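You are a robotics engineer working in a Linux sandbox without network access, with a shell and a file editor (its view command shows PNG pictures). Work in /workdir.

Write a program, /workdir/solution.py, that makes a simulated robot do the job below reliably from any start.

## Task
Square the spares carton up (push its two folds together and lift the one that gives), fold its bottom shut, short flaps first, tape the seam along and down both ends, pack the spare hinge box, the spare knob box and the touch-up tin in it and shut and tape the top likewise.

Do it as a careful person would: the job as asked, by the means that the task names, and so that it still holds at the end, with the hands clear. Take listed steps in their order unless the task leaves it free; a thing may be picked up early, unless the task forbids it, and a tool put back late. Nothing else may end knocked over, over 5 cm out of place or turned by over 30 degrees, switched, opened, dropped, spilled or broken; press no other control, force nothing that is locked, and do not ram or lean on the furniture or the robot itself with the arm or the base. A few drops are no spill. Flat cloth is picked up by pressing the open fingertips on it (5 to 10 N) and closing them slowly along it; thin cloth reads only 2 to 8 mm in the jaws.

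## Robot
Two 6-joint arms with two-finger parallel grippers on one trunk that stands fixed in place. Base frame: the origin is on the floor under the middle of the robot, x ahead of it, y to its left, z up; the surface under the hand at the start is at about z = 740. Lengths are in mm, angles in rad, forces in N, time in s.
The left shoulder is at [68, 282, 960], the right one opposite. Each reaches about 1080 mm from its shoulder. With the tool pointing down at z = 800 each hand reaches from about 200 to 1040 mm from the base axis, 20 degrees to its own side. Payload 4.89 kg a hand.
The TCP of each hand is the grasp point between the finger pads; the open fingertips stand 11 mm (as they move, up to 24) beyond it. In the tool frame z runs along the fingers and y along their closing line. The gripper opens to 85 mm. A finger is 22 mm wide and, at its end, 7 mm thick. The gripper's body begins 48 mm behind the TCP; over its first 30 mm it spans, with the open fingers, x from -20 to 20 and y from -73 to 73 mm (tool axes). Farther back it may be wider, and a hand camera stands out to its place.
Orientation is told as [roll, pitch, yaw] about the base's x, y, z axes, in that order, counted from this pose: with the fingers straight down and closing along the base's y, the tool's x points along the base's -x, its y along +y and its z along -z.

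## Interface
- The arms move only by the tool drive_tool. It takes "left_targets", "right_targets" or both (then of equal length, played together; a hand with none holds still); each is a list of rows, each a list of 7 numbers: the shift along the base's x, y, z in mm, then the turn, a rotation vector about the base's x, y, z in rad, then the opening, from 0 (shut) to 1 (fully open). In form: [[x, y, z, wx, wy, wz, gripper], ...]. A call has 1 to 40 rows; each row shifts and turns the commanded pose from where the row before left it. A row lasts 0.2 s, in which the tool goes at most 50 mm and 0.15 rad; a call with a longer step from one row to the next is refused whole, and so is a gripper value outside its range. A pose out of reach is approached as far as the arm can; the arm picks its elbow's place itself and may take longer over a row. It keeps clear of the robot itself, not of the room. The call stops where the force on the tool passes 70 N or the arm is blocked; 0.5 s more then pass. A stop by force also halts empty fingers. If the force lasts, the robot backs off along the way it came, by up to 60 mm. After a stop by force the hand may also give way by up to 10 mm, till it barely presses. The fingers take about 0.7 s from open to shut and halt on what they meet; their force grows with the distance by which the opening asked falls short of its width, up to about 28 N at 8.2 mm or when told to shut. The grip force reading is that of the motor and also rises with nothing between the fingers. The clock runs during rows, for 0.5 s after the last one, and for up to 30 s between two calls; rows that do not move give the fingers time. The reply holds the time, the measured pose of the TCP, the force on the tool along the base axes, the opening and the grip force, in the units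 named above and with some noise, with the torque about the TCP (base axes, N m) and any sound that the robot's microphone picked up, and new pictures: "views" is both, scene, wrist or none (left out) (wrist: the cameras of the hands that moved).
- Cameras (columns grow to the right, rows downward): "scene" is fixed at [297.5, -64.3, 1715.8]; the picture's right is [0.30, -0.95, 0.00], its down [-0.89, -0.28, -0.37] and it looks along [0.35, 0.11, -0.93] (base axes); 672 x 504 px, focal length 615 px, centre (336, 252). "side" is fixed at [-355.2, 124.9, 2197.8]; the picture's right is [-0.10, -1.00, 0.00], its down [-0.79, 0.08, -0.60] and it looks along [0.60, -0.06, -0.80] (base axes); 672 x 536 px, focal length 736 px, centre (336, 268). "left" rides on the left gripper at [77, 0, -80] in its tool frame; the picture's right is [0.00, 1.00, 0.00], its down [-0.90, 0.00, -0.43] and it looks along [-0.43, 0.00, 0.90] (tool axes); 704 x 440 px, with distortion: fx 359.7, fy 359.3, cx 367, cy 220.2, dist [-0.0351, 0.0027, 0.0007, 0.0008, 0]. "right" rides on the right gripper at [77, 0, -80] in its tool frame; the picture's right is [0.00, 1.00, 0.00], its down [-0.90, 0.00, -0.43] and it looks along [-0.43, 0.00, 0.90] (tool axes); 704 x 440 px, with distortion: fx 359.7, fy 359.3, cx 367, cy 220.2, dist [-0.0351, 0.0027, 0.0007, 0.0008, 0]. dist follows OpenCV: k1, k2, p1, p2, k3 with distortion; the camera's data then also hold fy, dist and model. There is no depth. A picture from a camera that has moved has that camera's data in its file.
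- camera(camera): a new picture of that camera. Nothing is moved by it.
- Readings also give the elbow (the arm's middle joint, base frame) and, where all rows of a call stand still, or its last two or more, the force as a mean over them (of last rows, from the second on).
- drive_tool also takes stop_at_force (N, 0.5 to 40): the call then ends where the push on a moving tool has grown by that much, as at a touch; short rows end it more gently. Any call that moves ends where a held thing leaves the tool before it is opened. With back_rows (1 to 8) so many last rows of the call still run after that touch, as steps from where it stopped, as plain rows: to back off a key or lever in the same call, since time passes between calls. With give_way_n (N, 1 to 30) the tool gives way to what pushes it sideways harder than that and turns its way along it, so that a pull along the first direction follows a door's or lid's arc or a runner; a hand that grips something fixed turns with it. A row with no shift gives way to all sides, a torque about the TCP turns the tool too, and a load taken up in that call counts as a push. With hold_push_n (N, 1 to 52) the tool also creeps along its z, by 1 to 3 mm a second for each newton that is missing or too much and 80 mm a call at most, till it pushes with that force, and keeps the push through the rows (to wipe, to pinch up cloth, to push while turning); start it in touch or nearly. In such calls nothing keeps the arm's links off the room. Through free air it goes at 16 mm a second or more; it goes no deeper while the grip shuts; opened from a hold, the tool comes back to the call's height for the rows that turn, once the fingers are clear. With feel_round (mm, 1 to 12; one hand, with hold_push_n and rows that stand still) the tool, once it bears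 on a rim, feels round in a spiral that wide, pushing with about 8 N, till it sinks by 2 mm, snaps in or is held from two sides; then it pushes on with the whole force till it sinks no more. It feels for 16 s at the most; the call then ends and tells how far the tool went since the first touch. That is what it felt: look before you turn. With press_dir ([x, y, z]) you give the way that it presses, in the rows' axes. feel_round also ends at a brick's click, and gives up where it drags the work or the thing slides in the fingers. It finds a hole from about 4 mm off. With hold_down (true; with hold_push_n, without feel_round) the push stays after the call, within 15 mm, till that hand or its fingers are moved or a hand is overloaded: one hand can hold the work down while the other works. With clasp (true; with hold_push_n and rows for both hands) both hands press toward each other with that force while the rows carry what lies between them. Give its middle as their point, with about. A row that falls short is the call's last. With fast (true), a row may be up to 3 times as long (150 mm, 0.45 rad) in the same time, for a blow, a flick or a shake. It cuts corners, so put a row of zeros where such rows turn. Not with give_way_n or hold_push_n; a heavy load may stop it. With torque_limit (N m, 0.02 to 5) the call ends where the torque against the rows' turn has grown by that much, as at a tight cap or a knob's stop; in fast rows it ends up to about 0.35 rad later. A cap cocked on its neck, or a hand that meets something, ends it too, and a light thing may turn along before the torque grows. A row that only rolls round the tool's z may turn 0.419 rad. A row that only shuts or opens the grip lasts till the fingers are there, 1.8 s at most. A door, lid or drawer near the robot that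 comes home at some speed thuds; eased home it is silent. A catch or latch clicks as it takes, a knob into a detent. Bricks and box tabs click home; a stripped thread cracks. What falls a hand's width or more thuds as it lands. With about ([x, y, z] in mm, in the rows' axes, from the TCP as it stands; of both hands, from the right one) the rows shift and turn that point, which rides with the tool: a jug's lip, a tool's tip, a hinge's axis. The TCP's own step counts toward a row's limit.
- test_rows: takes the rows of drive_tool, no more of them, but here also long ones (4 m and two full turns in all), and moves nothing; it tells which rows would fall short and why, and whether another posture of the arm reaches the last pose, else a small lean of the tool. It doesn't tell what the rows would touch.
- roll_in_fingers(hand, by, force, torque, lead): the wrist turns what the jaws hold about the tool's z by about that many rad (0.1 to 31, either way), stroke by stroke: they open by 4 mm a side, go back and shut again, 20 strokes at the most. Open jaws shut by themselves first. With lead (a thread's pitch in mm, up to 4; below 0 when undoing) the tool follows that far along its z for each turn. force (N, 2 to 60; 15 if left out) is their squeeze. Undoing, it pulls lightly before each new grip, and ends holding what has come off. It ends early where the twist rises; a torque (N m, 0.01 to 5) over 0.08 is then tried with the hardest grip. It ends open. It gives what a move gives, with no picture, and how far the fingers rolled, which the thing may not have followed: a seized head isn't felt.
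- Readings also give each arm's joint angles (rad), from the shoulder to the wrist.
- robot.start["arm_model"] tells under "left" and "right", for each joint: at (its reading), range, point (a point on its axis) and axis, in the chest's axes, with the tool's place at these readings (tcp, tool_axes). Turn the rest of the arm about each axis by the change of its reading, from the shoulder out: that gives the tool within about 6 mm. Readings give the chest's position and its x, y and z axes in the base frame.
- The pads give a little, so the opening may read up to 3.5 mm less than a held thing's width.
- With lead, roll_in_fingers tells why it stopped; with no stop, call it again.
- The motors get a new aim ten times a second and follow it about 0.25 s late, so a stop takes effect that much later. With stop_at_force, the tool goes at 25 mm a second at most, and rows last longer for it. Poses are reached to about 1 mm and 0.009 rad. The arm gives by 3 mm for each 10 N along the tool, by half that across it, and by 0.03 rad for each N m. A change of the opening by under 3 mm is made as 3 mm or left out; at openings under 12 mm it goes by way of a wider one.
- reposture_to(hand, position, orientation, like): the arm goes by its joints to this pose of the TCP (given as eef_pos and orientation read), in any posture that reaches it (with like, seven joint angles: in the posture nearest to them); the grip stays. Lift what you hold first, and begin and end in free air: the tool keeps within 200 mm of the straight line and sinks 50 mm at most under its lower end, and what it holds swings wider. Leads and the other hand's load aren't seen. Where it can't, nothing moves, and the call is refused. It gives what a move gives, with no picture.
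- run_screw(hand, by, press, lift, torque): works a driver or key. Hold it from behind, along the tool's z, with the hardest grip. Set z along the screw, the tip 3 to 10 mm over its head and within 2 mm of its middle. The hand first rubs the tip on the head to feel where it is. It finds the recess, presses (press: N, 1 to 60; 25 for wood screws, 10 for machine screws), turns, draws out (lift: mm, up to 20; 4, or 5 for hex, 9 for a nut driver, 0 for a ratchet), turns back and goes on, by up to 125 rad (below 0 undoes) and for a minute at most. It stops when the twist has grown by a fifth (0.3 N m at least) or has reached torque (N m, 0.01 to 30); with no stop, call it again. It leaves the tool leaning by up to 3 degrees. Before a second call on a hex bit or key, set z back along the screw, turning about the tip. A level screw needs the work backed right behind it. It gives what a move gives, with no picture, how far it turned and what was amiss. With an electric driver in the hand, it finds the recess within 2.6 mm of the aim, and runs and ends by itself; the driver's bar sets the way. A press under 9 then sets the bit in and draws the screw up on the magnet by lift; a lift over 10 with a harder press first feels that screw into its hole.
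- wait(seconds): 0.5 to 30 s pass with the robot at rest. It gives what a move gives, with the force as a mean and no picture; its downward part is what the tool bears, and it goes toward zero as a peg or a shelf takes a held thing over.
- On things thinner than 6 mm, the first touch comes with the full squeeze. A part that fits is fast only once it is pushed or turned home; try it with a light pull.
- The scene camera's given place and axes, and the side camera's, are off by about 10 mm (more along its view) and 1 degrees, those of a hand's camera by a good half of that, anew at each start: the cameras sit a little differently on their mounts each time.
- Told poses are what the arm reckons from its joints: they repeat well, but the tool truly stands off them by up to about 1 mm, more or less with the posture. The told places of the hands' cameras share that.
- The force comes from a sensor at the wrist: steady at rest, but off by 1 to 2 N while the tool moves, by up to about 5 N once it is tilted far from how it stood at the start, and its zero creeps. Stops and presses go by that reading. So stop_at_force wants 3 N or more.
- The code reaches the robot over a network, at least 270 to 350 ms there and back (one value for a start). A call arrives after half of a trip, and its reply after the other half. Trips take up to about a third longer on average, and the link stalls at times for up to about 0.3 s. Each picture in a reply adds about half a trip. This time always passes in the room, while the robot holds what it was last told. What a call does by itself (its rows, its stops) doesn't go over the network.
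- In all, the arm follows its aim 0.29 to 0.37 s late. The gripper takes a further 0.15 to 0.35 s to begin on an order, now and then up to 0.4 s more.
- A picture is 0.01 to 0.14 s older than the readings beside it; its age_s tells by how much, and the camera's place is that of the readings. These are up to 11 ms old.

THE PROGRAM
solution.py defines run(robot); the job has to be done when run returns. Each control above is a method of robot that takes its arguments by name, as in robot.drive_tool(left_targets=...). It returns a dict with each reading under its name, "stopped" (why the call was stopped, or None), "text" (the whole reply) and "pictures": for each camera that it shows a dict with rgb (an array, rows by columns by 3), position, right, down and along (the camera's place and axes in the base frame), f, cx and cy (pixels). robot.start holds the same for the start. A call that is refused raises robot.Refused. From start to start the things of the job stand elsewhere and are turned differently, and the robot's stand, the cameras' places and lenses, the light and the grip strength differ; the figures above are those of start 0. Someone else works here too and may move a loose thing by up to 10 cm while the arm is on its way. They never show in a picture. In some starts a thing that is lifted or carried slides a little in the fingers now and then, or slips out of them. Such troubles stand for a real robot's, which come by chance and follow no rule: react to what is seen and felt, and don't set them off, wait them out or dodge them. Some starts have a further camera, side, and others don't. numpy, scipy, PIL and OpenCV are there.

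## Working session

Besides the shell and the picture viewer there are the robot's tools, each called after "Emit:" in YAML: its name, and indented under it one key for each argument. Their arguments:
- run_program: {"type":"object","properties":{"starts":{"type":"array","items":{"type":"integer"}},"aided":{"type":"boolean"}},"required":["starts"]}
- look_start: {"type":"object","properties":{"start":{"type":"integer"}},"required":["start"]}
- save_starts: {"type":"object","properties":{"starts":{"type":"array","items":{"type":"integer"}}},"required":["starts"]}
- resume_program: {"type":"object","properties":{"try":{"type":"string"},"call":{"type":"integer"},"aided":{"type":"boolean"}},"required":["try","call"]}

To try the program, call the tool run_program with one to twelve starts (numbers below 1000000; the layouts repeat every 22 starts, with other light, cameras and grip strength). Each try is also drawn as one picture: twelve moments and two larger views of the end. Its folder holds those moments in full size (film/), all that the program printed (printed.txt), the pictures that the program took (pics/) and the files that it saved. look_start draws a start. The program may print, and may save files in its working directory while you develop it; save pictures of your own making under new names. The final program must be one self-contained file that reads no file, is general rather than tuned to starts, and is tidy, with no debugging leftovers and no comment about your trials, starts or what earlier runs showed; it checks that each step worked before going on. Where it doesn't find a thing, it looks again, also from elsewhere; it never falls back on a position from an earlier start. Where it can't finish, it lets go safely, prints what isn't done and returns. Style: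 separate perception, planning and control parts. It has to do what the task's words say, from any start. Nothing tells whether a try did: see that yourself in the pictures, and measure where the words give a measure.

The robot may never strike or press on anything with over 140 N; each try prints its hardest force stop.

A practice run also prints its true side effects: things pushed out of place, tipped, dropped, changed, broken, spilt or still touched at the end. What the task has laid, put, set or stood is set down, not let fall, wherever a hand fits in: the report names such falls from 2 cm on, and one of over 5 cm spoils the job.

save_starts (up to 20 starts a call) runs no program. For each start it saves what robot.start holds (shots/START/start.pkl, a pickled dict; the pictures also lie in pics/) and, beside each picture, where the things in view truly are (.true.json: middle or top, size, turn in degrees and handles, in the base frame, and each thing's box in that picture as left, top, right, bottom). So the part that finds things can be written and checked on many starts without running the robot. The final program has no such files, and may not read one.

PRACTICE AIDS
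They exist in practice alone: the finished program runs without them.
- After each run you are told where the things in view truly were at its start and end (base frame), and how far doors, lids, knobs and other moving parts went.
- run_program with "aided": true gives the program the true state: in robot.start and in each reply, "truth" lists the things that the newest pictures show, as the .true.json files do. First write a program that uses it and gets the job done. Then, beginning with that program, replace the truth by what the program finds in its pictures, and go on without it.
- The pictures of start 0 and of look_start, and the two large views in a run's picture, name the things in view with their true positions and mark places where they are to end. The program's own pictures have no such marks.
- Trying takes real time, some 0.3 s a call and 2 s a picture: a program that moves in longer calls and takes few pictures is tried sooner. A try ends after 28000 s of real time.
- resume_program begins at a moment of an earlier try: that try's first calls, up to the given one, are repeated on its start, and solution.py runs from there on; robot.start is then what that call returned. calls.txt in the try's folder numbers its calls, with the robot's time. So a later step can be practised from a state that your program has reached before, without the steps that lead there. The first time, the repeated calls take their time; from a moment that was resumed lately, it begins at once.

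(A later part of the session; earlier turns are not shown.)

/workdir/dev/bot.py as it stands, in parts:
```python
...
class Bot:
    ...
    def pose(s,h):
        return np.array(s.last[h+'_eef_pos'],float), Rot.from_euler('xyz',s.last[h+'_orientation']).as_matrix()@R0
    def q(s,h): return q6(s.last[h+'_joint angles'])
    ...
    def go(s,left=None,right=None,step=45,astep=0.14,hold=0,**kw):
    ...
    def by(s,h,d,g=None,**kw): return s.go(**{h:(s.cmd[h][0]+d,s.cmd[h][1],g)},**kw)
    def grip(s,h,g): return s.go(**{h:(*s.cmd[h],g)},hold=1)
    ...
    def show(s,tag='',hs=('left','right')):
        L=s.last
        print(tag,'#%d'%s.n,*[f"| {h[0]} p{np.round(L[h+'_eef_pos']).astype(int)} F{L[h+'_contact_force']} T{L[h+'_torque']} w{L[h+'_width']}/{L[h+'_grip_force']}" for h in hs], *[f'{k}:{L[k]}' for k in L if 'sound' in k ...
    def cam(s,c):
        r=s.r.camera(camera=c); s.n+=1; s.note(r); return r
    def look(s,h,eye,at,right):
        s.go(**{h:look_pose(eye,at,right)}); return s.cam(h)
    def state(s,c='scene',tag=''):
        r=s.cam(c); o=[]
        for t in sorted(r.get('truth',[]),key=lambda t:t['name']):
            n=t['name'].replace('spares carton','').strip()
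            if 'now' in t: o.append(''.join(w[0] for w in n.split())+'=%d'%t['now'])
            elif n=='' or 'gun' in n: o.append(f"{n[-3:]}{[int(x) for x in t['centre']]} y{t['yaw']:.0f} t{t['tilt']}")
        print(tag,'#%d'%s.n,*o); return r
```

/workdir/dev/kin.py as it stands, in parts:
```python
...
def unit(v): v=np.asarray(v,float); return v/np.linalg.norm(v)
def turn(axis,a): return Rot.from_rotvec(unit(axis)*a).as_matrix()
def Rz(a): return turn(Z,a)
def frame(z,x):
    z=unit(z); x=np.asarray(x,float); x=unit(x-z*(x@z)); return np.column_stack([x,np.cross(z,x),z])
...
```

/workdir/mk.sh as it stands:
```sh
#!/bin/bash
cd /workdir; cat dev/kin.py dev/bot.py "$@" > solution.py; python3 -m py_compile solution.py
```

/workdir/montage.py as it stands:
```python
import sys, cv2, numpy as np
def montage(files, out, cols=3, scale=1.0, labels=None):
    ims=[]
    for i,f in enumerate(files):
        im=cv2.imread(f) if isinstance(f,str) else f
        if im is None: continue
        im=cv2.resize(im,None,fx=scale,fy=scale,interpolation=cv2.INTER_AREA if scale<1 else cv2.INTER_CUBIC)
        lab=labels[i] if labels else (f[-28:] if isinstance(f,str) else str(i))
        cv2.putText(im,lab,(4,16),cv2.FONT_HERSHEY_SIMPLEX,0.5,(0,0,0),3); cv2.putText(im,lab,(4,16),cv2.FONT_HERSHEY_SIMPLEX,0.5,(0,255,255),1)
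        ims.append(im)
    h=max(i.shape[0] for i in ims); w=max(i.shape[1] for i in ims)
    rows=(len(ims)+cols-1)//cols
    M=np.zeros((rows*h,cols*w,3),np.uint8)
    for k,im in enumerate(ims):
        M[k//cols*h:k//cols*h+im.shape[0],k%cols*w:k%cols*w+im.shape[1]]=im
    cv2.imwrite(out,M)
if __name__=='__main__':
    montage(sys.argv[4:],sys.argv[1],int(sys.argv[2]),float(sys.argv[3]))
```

```bash
cd /workdir; cat > dev/cam.py <<'E'
class Cam:
    def __init__(s,d):
        s.pos=np.array(d['position'],float); M=np.column_stack([d['right'],d['down'],d['along']]); u,_,vt=np.linalg.svd(M); s.R=u@vt
        s.K=np.array([[d['f'],0,d['cx']],[0,d.get('fy',d['f']),d['cy']],[0,0,1.]]); s.dist=np.array(d.get('dist',[0]*5),float); s.rgb=d.get('rgb')
    def px(s,P):
        P=np.asarray(P,float); c=(P.reshape(-1,3)-s.pos)@s.R; x=c[:,0]/c[:,2]; y=c[:,1]/c[:,2]; r2=x*x+y*y; k1,k2,p1,p2,k3=s.dist; k=1+k1*r2+k2*r2*r2
        return np.stack([s.K[0,0]*(x*k+2*p1*x*y+p2*(r2+2*x*x))+s.K[0,2], s.K[1,1]*(y*k+p1*(r2+2*y*y)+2*p2*x*y)+s.K[1,2]],-1).reshape(P.shape[:-1]+(2,))
    def ray(s,uv):
        n=cv2.undistortPoints(np.asarray(uv,float).reshape(-1,1,2),s.K,s.dist).reshape(-1,2); return np.c_[n,np.ones(len(n))]@s.R.T
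    def hit(s,uv,z,n=Z):
        d=s.ray(uv); return s.pos+d*((z-s.pos@n)/(d@n))[:,None]
def load(path):
    d=json.load(open(path[:-4]+'.json')); d['rgb']=cv2.imread(path)[:,:,::-1].copy(); return Cam(d)
def ortho(c,o,ex,ey,w,h,res):
    i,j=np.meshgrid(np.arange(w)-w/2,np.arange(h)-h/2); P=np.asarray(o,float)+res*(i[...,None]*ex+j[...,None]*ey); uv=c.px(P).astype(np.float32)
    return cv2.remap(c.rgb,uv[...,0],uv[...,1],cv2.INTER_CUBIC)
E
cat dev/kin.py dev/cam.py > lib.py
python3 - <<'E'
from lib import *
from montage import montage
G=np.array([976,-327,769.]); a=np.array([np.cos(rad(55)),np.sin(rad(55)),0]); n=np.cross(Z,a)
ims=[]
for f,z in (('010',798),('010',780),('010',743),('015',780)):
    c=load(f'runs/003_start0/pics/{f}_right.png'); im=ortho(c,[G[0],G[1],z],a,-n,800,440,0.5)[:,:,::-1].copy()
    for k in range(-200,201,50): cv2.line(im,(400+2*k,0),(400+2*k,440),(255,255,0) if k==0 else (90,90,90),1); cv2.line(im,(0,220+2*k),(800,220+2*k),(255,255,0) if k==0 else (90,90,90),1)
    ims.append(im)
montage(ims,'v/a.png',2,1.0)
print((np.array([936,-413,769])-G)@a,(np.array([936,-413,769])-G)@n)
E
```

```text
-93.39013326289513 -16.5614917546303
```

View /workdir/v/a.png

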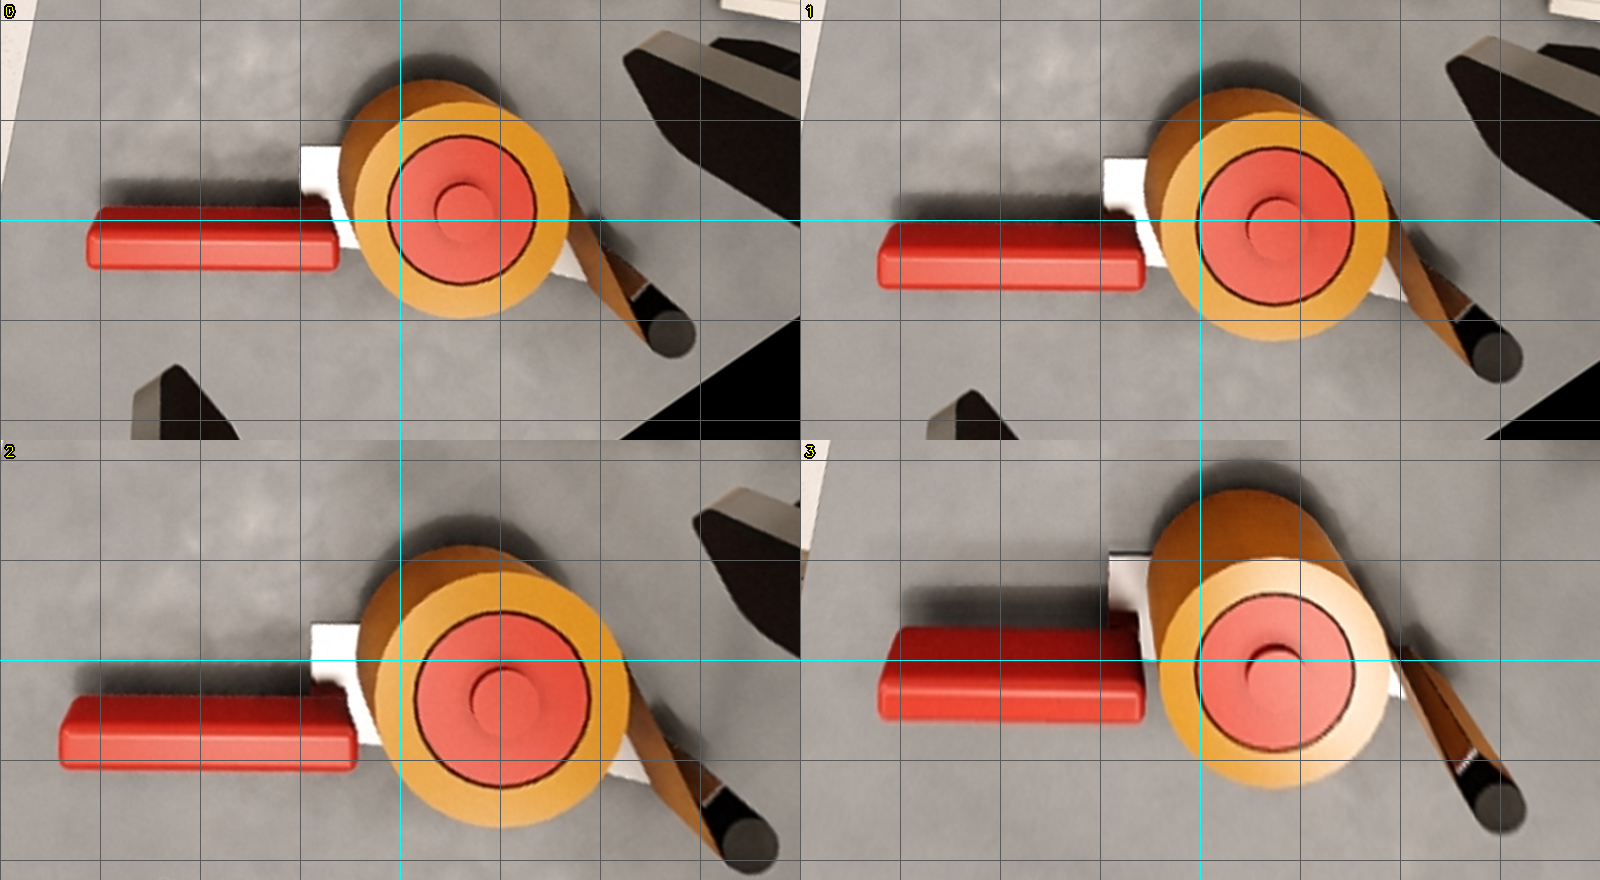

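```bash
cd /workdir; cat > dev/e2.py <<'E'
def run(robot):
    b=Bot(robot)
    G=np.array([976,-327,769.]); a=np.array([np.cos(rad(55)),np.sin(rad(55)),0]); n=np.cross(Z,a)
    P=G-a*55-n*16.5; R=frame(-Z,-a)
    b.go(right=[(P+Z*100-X*30,R,0.7),(P+Z*60,R)],hold=2,views='wrist'); b.show('above')
    b.go(right=(P+Z*1,R),step=20); b.grip('right',0); b.show('grip')
    b.go(right=(P+Z*80,R),step=10,hold=3,views='wrist'); b.show('lift'); b.state()
    Q=np.array([640,-200,930.])
    b.go(right=(Q,R),step=25,hold=3); b.show('moved'); b.state()
    N=Q+a*(55+135)-n*30
    b.look('left',N+Z*150,N,-a)
    b.look('left',N+Z*70+n*130,N,-a)
    R2=Rz(rad(60))@R; b.go(right=(Q,R2),step=25,astep=.08,hold=3); a=Rz(rad(60))@a; n=np.cross(Z,a); N=Q+a*(55+135)-n*30
    b.look('left',N+Z*70+n*130,N,-a)
    b.look('left',N+Z*40+n*100+a*80,N,-a+n)
    b.look('left',N+Z*130+a*30,N,n-a)
    b.state()
E
./mk.sh dev/e2.py
```

```text
(no output)
```

Emit:
run_program:
  starts: [0]
  aided: true

```text
start 0: the program ran to its end; ended at 35 s after 19 calls; force stops 0; side effects: sp gun is still touched; picture: runs/004_start0/film.png
truly, at the start (base frame, mm): spares carton middle [661.0, -25.0, 742.0], turned -45.0 degrees; spare hinge box middle [373.0, 82.0, 760.0], turned -129.0 degrees; spares carton inside top [630.0, -56.0, 828.0], turned -45.0 degrees; spare knob box middle [511.0, 282.0, 760.0], turned -81.0 degrees; touch-up tin middle [511.0, 137.0, 761.0], turned 68.0 degrees; spares carton back bottom flap middle [715.0, -211.0, 752.0], turned to 0.0 degrees (shut 90.0, open 0.0); spares carton back wall middle [781.0, -145.0, 752.0], turned to 178.0 degrees (shut 90.0, open 0.0); spares carton front bottom flap middle [595.0, -91.0, 742.0], turned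 to 0.0 degrees (shut 90.0, open 0.0); spares carton left bottom flap middle [573.0, -64.0, 749.0], turned to 0.0 degrees (shut 90.0, open 0.0); spares carton back top flap middle [848.0, -79.0, 752.0], turned to 0.0 degrees (shut 90.0, open 0.0); spares carton left wall middle [636.0, 0.0, 749.0], turned to 2.0 degrees (shut 90.0, open 0.0); red tape gun middle [976.0, -327.0, 769.0], turned 55.0 degrees; spares carton front top flap middle [727.0, 42.0, 742.0], turned to 0.0 degrees (shut 90.0, open 0.0); spares carton left top flap middle [700.0, 64.0, 749.0], turned to 0.0 degrees (shut 90.0, open 0.0)
truly, at the end (base frame, mm): spares carton middle [661.0, -25.0, 742.0], turned -45.0 degrees; spare hinge box middle [373.0, 82.0, 760.0], turned -129.0 degrees; spares carton inside top [630.0, -56.0, 828.0], turned -45.0 degrees; spare knob box middle [511.0, 282.0, 760.0], turned -81.0 degrees; touch-up tin middle [510.0, 129.0, 761.0], turned 68.0 degrees; red tape gun middle [601.0, -159.0, 892.0], turned 115.0 degrees; spares carton left wall middle [636.0, 0.0, 749.0], turned to 2.0 degrees (shut 90.0, open 0.0); spares carton back bottom flap middle [715.0, -211.0, 752.0], turned to 0.0 degrees (shut 90.0, open 0.0); spares carton left bottom flap middle [573.0, -64.0, 749.0], turned to 0.0 degrees (shut 90.0, open 0.0); spares carton left top flap middle [700.0, 64.0, 749.0], turned to 0.0 degrees (shut 90.0, open 0.0); spares carton front bottom flap middle [595.0, -91.0, 742.0], turned to 0.0 degrees (shut 90.0, open 0.0); spares carton front top flap middle [727.0, 42.0, 742.0], turned to 0.0 degrees (shut 90.0, open 0.0); spares carton back wall middle [781.0, -145.0, 752.0], turned to 178.0 degrees (shut 90.0, open 0.0); spares carton back top flap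 middle [848.0, -79.0, 752.0], turned to 0.0 degrees (shut 90.0, open 0.0); carton leaflet middle [925.0, 119.0, 873.0], turned -45.0 degrees
truly, parts that move: spares carton back bottom flap turns from 90 (shut) to 0 (open) degrees: 0 at the start, 0 to 0 on the way, 0 at the end; spares carton back wall turns from 90 (shut) to 0 (open) degrees: 178 at the start, 178 to 178 on the way, 178 at the end; spares carton front bottom flap turns from 90 (shut) to 0 (open) degrees: 0 at the start, 0 to 0 on the way, 0 at the end; spares carton left bottom flap turns from 90 (shut) to 0 (open) degrees: 0 at the start, 0 to 0 on the way, 0 at the end; spares carton back top flap turns from 90 (shut) to 0 (open) degrees: 0 at the start, 0 to 0 on the way, 0 at the end; spares carton left wall turns from 90 (shut) to 0 (open) degrees: 2 at the start, 2 to 2 on the way, 2 at the end; spares carton front top flap turns from 90 (shut) to 0 (open) degrees: 0 at the start, 0 to 0 on the way, 0 at the end; spares carton left top flap turns from 90 (shut) to 0 (open) degrees: 0 at the start, 0 to 0 on the way, 0 at the end
above #1 | l p[ 552  315 1077] F[0.0, 0.1, 0.5] T[-0.02, -0.02, 0.0] w85.2/0.1 | r p[ 958 -382  829] F[0.0, 0.0, -0.1] T[-0.01, 0.01, 0.01] w59.3/0.1
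grip #3 | l p[ 552  315 1077] F[-0.1, 0.1, 0.5] T[-0.03, -0.03, 0.0] w85.2/0.0 | r p[ 957 -382  770] F[0.5, 0.0, 0.4] T[0.0, 0.16, -0.05] w22.1/27.6
lift #4 | l p[ 553  315 1077] F[-0.1, 0.0, 0.4] T[-0.01, -0.03, 0.0] w85.2/0.0 | r p[ 958 -382  849] F[0.4, 0.1, -5.1] T[-0.32, 0.18, -0.02] w22.1/27.7
 #5 gun[976, -326, 847] y55 t1 [661, -25, 742] y-45 t0 bbf=0 btf=0 bw=178 ltf=0 rbf=0 rtf=0 rw=2
moved #6 | l p[ 553  315 1077] F[-0.1, -0.2, 0.5] T[0.01, -0.03, -0.01] w85.2/0.0 | r p[ 640 -201  930] F[0.7, -0.2, -4.3] T[-0.28, 0.21, 0.01] w22.1/27.8
 #7 gun[658, -145, 929] y55 t1 [661, -25, 742] y-45 t0 bbf=0 btf=0 bw=178 fbf=0 ftf=0 lbf=0 lw=2 rbf=0 rtf=0 rw=2
WARN reach left [729.4  -30.65 919.14] -0.07
off left [170.46   6.1    6.76]
WARN reach left [550.26  -5.02 905.09] 0.0
STOP stopped in row 4 (left hand): the arm was blocked (forearm on something outside); the commanded pose is now the measured one
off left [ 93.14 -20.65 -20.51]
 #19 gun[601, -159, 892] y115 t39 [661, -25, 742] y-45 t0 bbf=0 btf=0 bw=178 fbf=0 ftf=0 lbf=0 ltf=0 lw=2 rbf=0 rw=2
```

```bash
cd /workdir; ls runs/004_start0/pics/*.png; python3 montage.py v/a.png 2 1.1 $(ls runs/004_start0/pics/*left.png | tail -5) $(ls runs/004_start0/pics/*right.png | tail -1)
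```

```text
runs/004_start0/pics/000_left.png
runs/004_start0/pics/000_right.png
runs/004_start0/pics/000_scene.png
runs/004_start0/pics/000_side.png
runs/004_start0/pics/001_right.png
runs/004_start0/pics/005_right.png
runs/004_start0/pics/006_scene.png
runs/004_start0/pics/008_scene.png
runs/004_start0/pics/011_left.png
runs/004_start0/pics/013_left.png
runs/004_start0/pics/017_left.png
runs/004_start0/pics/019_left.png
runs/004_start0/pics/022_left.png
runs/004_start0/pics/023_scene.png
```

View /workdir/v/a.png

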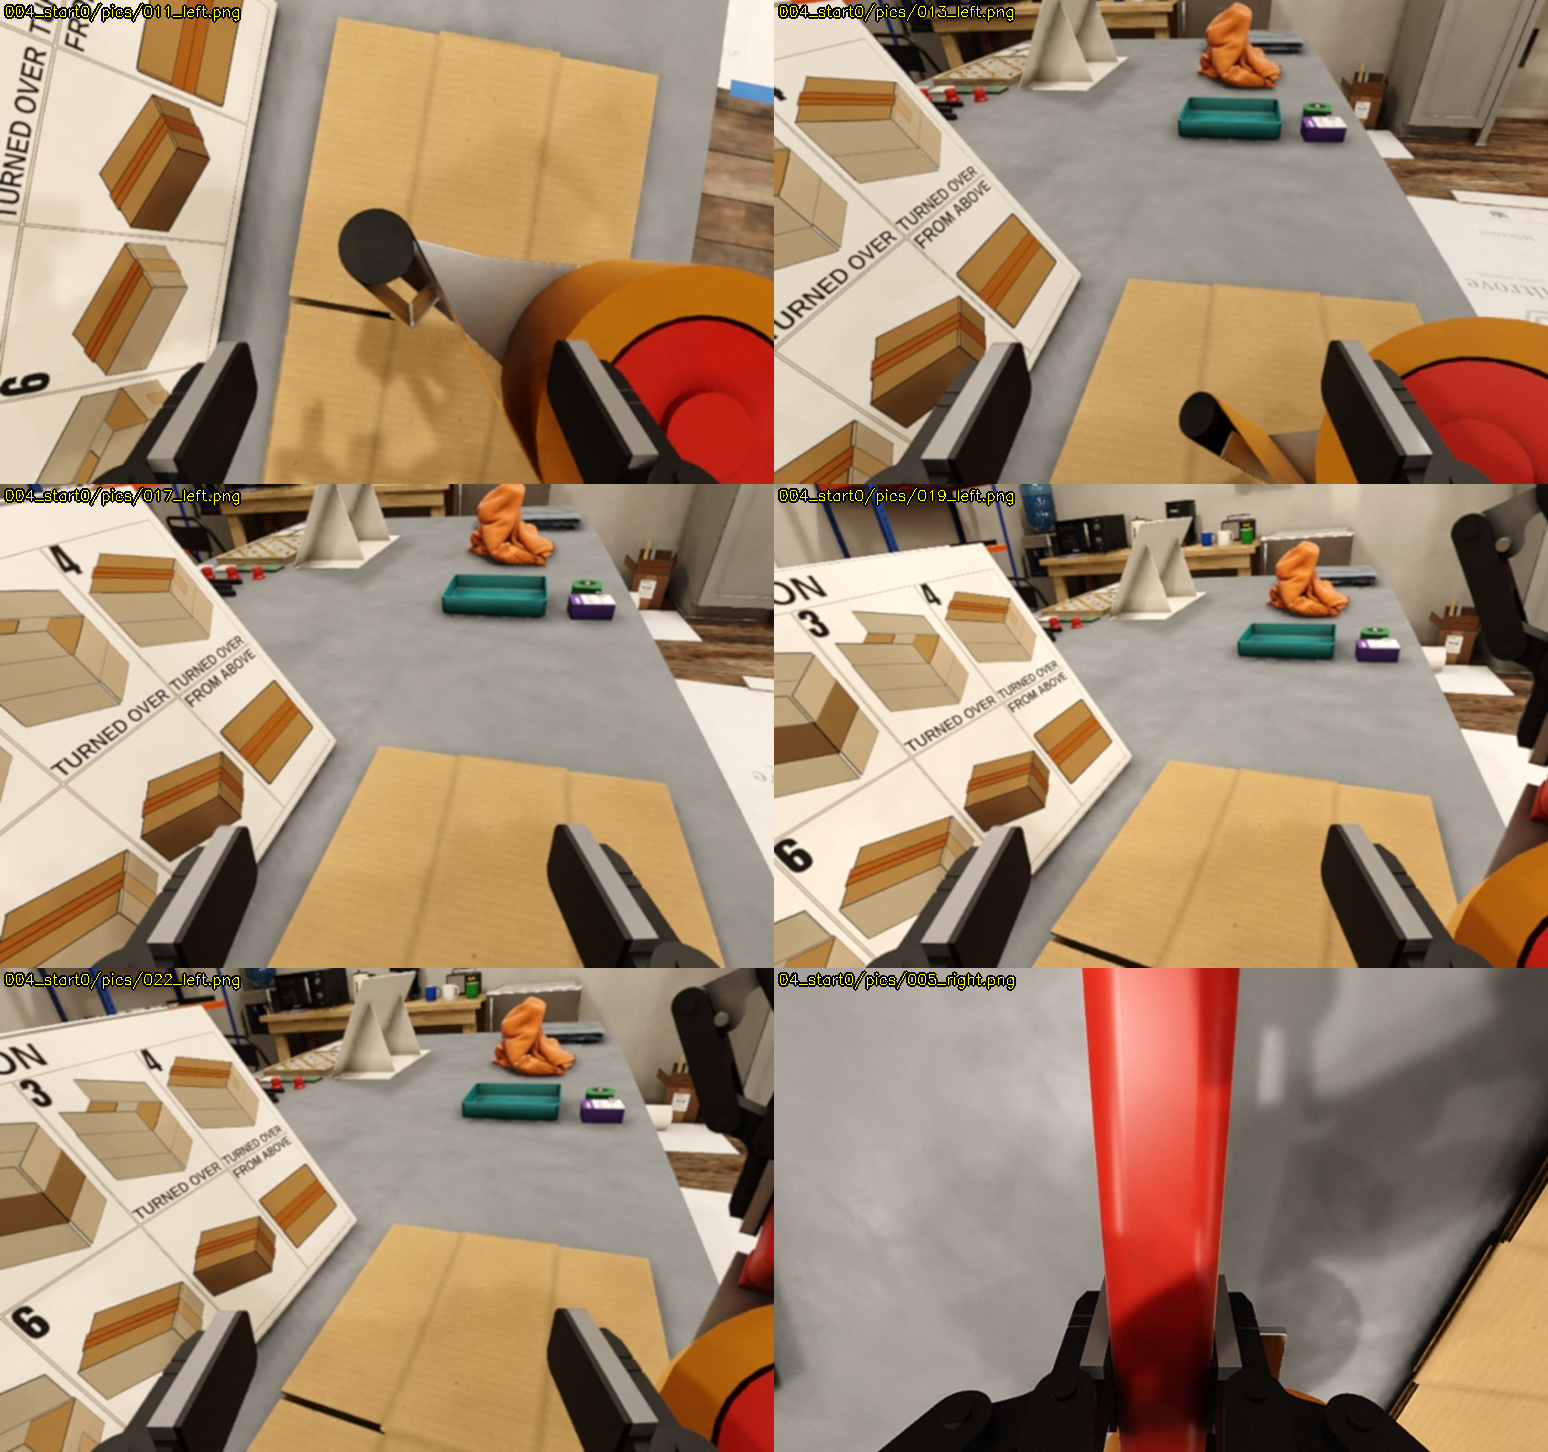

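```bash
cd /workdir; cat > dev/e3.py <<'E'
def run(robot):
    b=Bot(robot); b.g['right']=0
    a=np.array([np.cos(rad(55)),np.sin(rad(55)),0]); n=np.cross(Z,a)
    Q,R=b.pose('right'); N=Q+a*(55+138)-n*25; l=R.T@(N-Q)
    b.look('left',N+Z*135,N,-a)
    b.look('left',N+Z*135+n*25-a*15,N+n*25-a*15,-a)
    b.look('left',N+Z*135+n*0-a*0,N,-a)
    for ax,an in ((a,50),(a,85),(a,-50),(n,-35)):
        R2=turn(ax,rad(an))@R
        b.go(right=(N-R2@l,R2),step=25,astep=.08); b.cam('left'); b.show()
        b.go(right=(Q,R),step=25,astep=.08)
    b.state()
E
./mk.sh dev/e3.py; cat runs/004_start0/calls.txt | head -9
```

```text
1 3.1 s drive_tool
2 4.8 s drive_tool
3 6.8 s drive_tool
4 10.1 s drive_tool
5 10.5 s camera
6 15.3 s drive_tool
7 15.6 s camera
8 20.7 s drive_tool
9 21.0 s camera
```

Emit:
resume_program:
  try: "004_start0"
  call: 7
  aided: true

```text
start 0: the program ran to its end; ended at 55 s after 19 calls; force stops 0; side effects: sp gun is still touched; picture: runs/005_start0/film.png
truly, at the start (base frame, mm): spares carton middle [661.0, -25.0, 742.0], turned -45.0 degrees; spare hinge box middle [373.0, 82.0, 760.0], turned -129.0 degrees; spares carton inside top [630.0, -56.0, 828.0], turned -45.0 degrees; spare knob box middle [511.0, 282.0, 760.0], turned -81.0 degrees; touch-up tin middle [511.0, 137.0, 761.0], turned 68.0 degrees; spares carton back bottom flap middle [715.0, -211.0, 752.0], turned to 0.0 degrees (shut 90.0, open 0.0); spares carton back wall middle [781.0, -145.0, 752.0], turned to 178.0 degrees (shut 90.0, open 0.0); spares carton front bottom flap middle [595.0, -91.0, 742.0], turned to 0.0 degrees (shut 90.0, open 0.0); spares carton left bottom flap middle [573.0, -64.0, 749.0], turned to 0.0 degrees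 (shut 90.0, open 0.0); spares carton back top flap middle [848.0, -79.0, 752.0], turned to 0.0 degrees (shut 90.0, open 0.0); spares carton left wall middle [636.0, 0.0, 749.0], turned to 2.0 degrees (shut 90.0, open 0.0); red tape gun middle [976.0, -327.0, 769.0], turned 55.0 degrees; spares carton front top flap middle [727.0, 42.0, 742.0], turned to 0.0 degrees (shut 90.0, open 0.0); spares carton left top flap middle [700.0, 64.0, 749.0], turned to 0.0 degrees (shut 90.0, open 0.0)
truly, at the end (base frame, mm): spares carton middle [661.0, -25.0, 742.0], turned -45.0 degrees; spare hinge box middle [373.0, 82.0, 760.0], turned -129.0 degrees; spares carton inside top [630.0, -56.0, 828.0], turned -45.0 degrees; spare knob box middle [511.0, 282.0, 760.0], turned -81.0 degrees; touch-up tin middle [511.0, 137.0, 761.0], turned 68.0 degrees; red tape gun middle [657.0, -145.0, 895.0], turned 55.0 degrees; spares carton back bottom flap middle [715.0, -211.0, 752.0], turned to 0.0 degrees (shut 90.0, open 0.0); spares carton front bottom flap middle [595.0, -91.0, 742.0], turned to 0.0 degrees (shut 90.0, open 0.0); spares carton front top flap middle [727.0, 42.0, 742.0], turned to 0.0 degrees (shut 90.0, open 0.0); spares carton back wall middle [781.0, -145.0, 752.0], turned to 178.0 degrees (shut 90.0, open 0.0); spares carton back top flap middle [848.0, -79.0, 752.0], turned to 0.0 degrees (shut 90.0, open 0.0); spares carton left top flap middle [700.0, 64.0, 749.0], turned to 0.0 degrees (shut 90.0, open 0.0); spares carton left bottom flap middle [573.0, -64.0, 749.0], turned to 0.0 degrees (shut 90.0, open 0.0); spares carton left wall middle [636.0, 0.0, 749.0], turned to 2.0 degrees (shut 90.0, open 0.0); carton leaflet middle [925.0, 119.0, 873.0],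 turned -45.0 degrees
truly, parts that move: spares carton back bottom flap turns from 90 (shut) to 0 (open) degrees: 0 at the start, 0 to 0 on the way, 0 at the end; spares carton back wall turns from 90 (shut) to 0 (open) degrees: 178 at the start, 178 to 178 on the way, 178 at the end; spares carton front bottom flap turns from 90 (shut) to 0 (open) degrees: 0 at the start, 0 to 0 on the way, 0 at the end; spares carton left bottom flap turns from 90 (shut) to 0 (open) degrees: 0 at the start, 0 to 0 on the way, 0 at the end; spares carton back top flap turns from 90 (shut) to 0 (open) degrees: 0 at the start, 0 to 0 on the way, 0 at the end; spares carton left wall turns from 90 (shut) to 0 (open) degrees: 2 at the start, 2 to 2 on the way, 2 at the end; spares carton front top flap turns from 90 (shut) to 0 (open) degrees: 0 at the start, 0 to 0 on the way, 0 at the end; spares carton left top flap turns from 90 (shut) to 0 (open) degrees: 0 at the start, 0 to 0 on the way, 0 at the end
 #8 | l p[742 -36 959] F[-0.5, -0.8, 0.7] T[0.1, -0.05, 0.08] w85.2/0.0 | r p[ 648 -206  949] F[0.1, 1.5, -4.4] T[-0.53, 0.08, 0.18] w22.1/27.8
 #11 | l p[744 -36 961] F[5.4, -0.8, 5.3] T[-0.1, 0.63, 0.32] w85.2/0.2 | r p[ 658 -213  954] F[-5.9, 3.7, -8.6] T[-1.22, -0.38, 1.26] w22.1/27.4
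 #14 | l p[742 -36 959] F[-0.1, 0.2, 0.5] T[-0.02, 0.01, 0.01] w85.2/0.1 | r p[ 646 -206  911] F[-0.6, 0.4, -2.7] T[-0.16, 0.4, -0.01] w22.1/27.8
 #17 | l p[742 -36 959] F[-0.1, 0.2, 0.4] T[-0.03, 0.01, 0.0] w85.2/0.0 | r p[ 660 -171  820] F[-0.6, -0.4, -3.0] T[-0.36, 0.12, 0.0] w22.1/27.5
 #19 gun[657, -145, 895] y55 t37 [661, -25, 742] y-45 t0 bbf=0 btf=0 bw=178 fbf=0 ftf=0 lbf=0 ltf=0 lw=2
```

```bash
cd /workdir; ls runs/005_start0/pics/*left.png; python3 montage.py v/a.png 2 1.1 $(ls runs/005_start0/pics/*left.png | tail -7 | sed -n '1,2p;4,7p')
```

```text
runs/005_start0/pics/013_left.png
runs/005_start0/pics/015_left.png
runs/005_start0/pics/017_left.png
runs/005_start0/pics/020_left.png
runs/005_start0/pics/024_left.png
runs/005_start0/pics/028_left.png
runs/005_start0/pics/032_left.png
```

View /workdir/v/a.png

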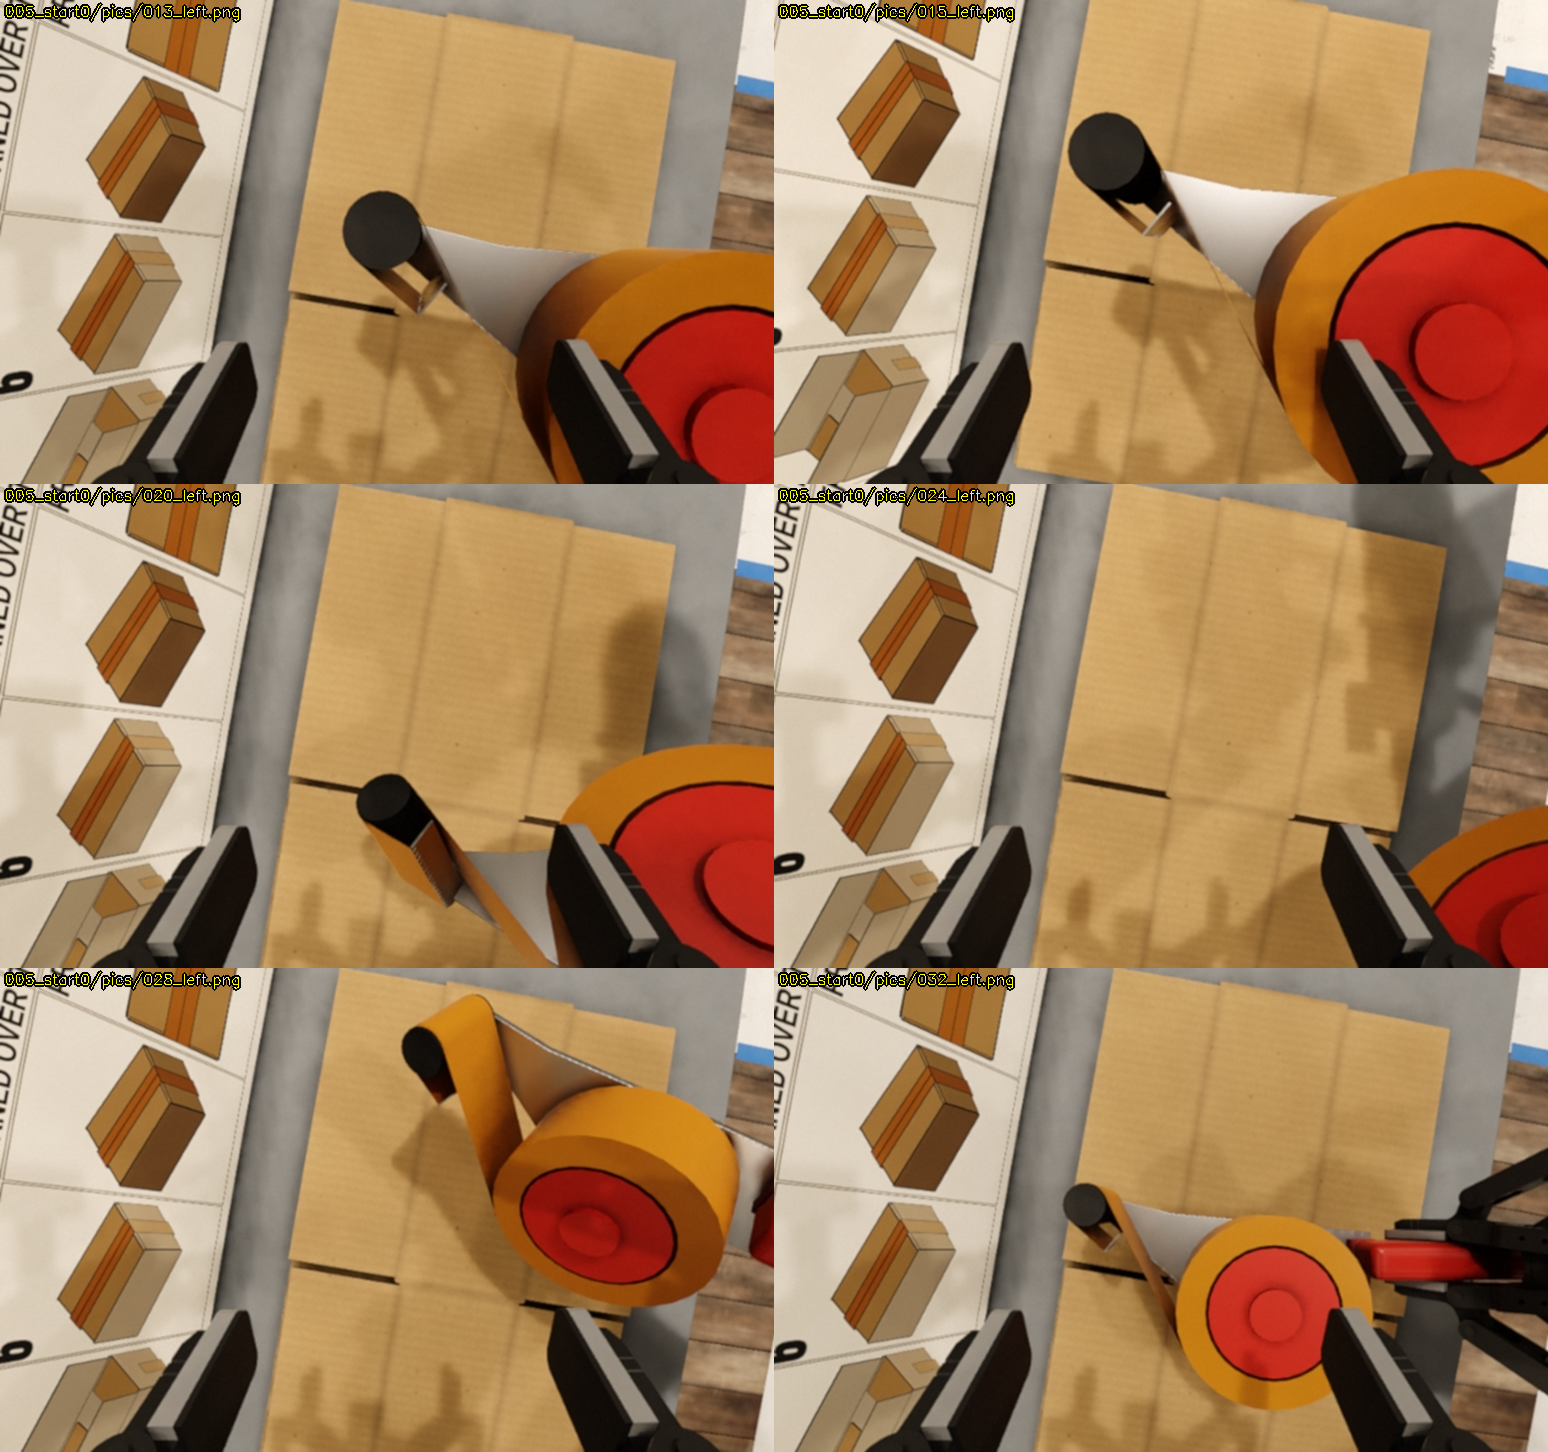

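```bash
cd /workdir; python3 - <<'E'
from lib import *
from montage import montage
G=np.array([658,-145.5,929.]); a=np.array([np.cos(rad(55)),np.sin(rad(55)),0]); n=np.cross(Z,a)
ims=[]
for f,z in (('013',953),('015',953)):
    c=load(f'runs/005_start0/pics/{f}_left.png'); o=np.array([G[0],G[1],z])+a*110-n*25; im=ortho(c,o,a,-n,800,800,0.15)[:,:,::-1].copy()
    for k in range(-60,61,10): cv2.line(im,(400+int(k/.15),0),(400+int(k/.15),800),(255,255,0) if k==0 else (90,90,90),1); cv2.line(im,(0,400+int(k/.15)),(800,400+int(k/.15)),(255,255,0) if k==0 else (90,90,90),1)
    ims.append(im)
montage(ims,'v/a.png',2,1.0)
E
```

```text
(no output)
```

View /workdir/v/a.png

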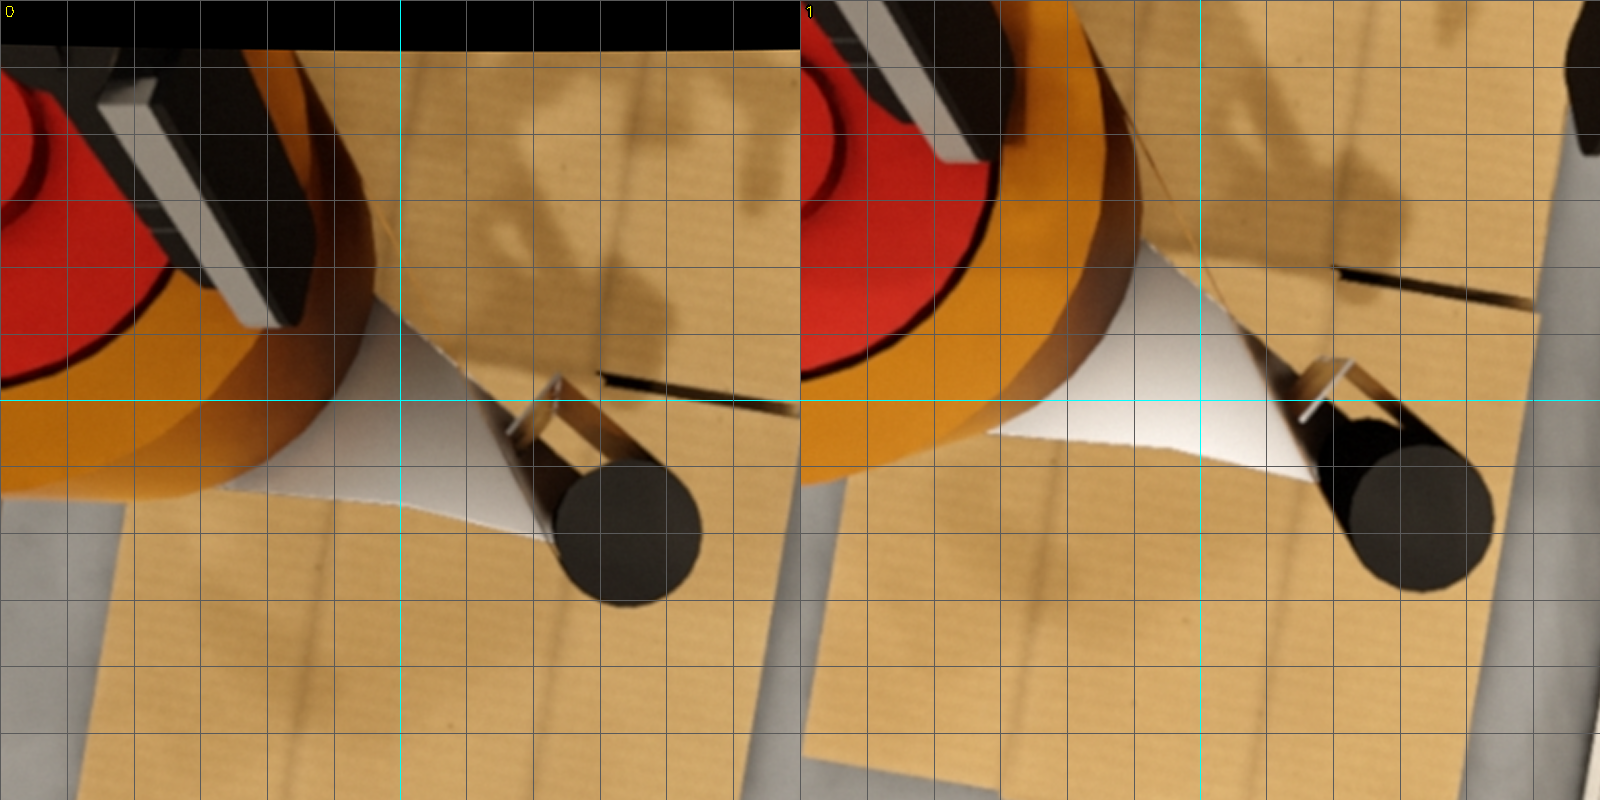

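```bash
cd /workdir; python3 - <<'E'
from lib import *
from montage import montage
u=unit([1,-1,0]); v=unit([1,1,0])
ims=[]
for s in (0,3,6,10,15,17,19,21,4):
    c=load(f'shots/{s}/pics/000_scene.png')
    im=ortho(c,u*600+v*430+Z*740,u,-v,620,400,2)[:,:,::-1].copy()
    for k in range(0,1300,100): x=int(310+(k-600)/2); cv2.line(im,(x,0),(x,400),(200,200,0),1); cv2.putText(im,str(k),(x+2,395),0,.35,(0,255,255),1)
    for k in range(100,900,100): y=int(200-(k-430)/2); cv2.line(im,(0,y),(620,y),(200,200,0),1); cv2.putText(im,str(k),(0,y-2),0,.35,(0,255,255),1)
    ims.append(im)
montage(ims,'v/a.png',3,1.0,labels=[str(s) for s in (0,3,6,10,15,17,19,21,4)])
E
```

```text
(no output)
```

View /workdir/v/a.png

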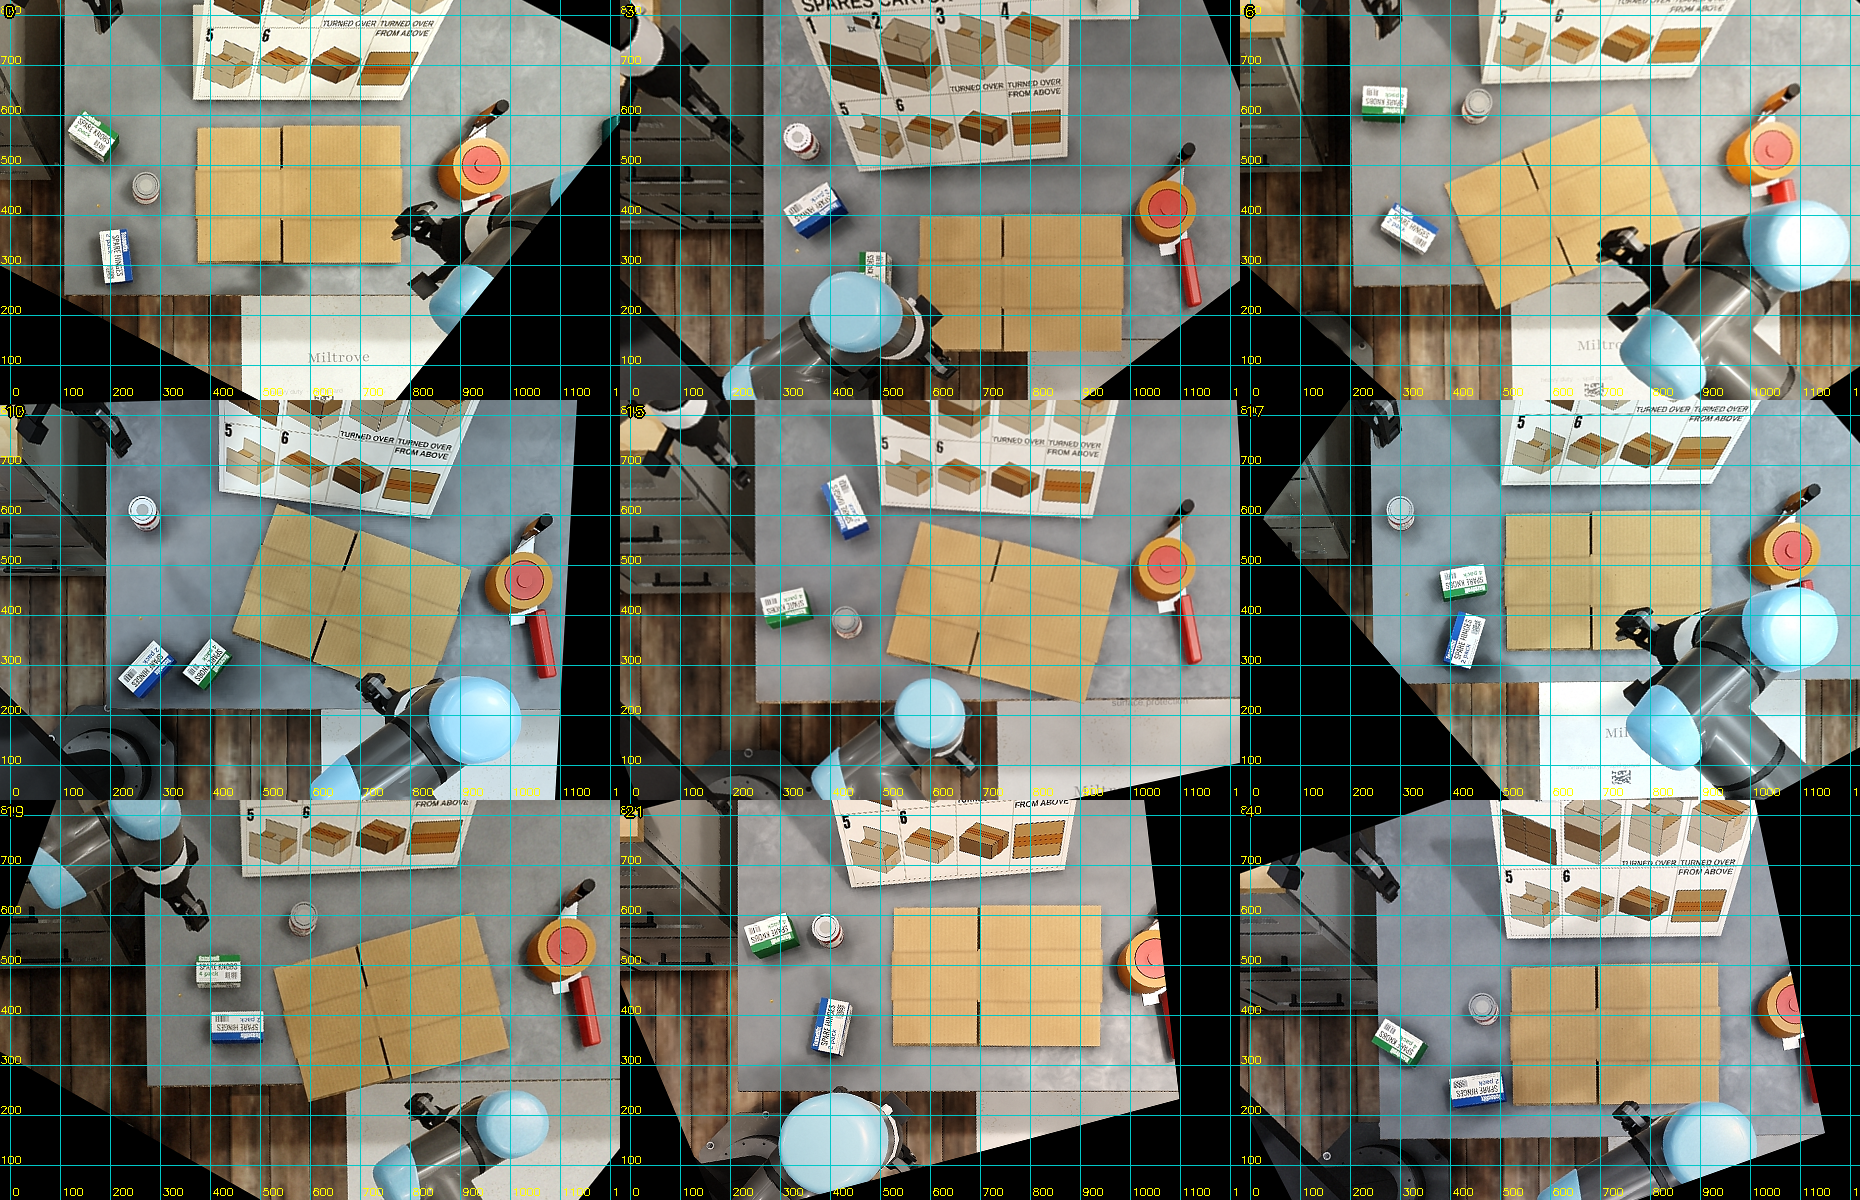

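```bash
cd /workdir
cat > dev/e4.py <<'E'
def run(robot):
    b=Bot(robot); c=b.T['c']; C=np.array([*c['centre'][:2],740.]); u=Rz(rad(c['yaw']))@X; v=np.cross(Z,u)
    def hand(tip,z,x,g): R=frame(z,x); return (tip-R[:,2]*20,R,g)
    tl=rad(30); tr=rad(25)
    zl=-Z*np.cos(tl)+u*np.sin(tl); zr=-Z*np.cos(tr)-u*np.sin(tr)
    Lt=C-u*145; Rt=C+u*318
    b.go(left=hand(Lt+Z*100,zl,-u,.6),right=hand(Rt+Z*100,zr,u,.6)); b.show('above'); print(b.q('left'),b.q('right'))
    b.go(left=hand(Lt+Z*25,zl,-u,.6),right=hand(Rt+Z*25,zr,u,.6),views='wrist')
    b.by('left',-Z*30,stop_at_force=4,step=3); b.show('L touch'); b.by('left',Z*2.5)
    b.by('right',-Z*30,stop_at_force=4,step=3); b.show('R touch'); b.by('right',Z*2.5,hold=3); b.show()
    b.by('left',u*14,step=5,hold=2); b.show('L in'); b.state()
    for k in range(8):
        b.by('right',-u*5,step=3,hold=2); b.show('R in')
        if k%2: b.state()
    b.cam('left'); b.cam('right')
E
./mk.sh dev/e4.py
```

```text
(no output)
```

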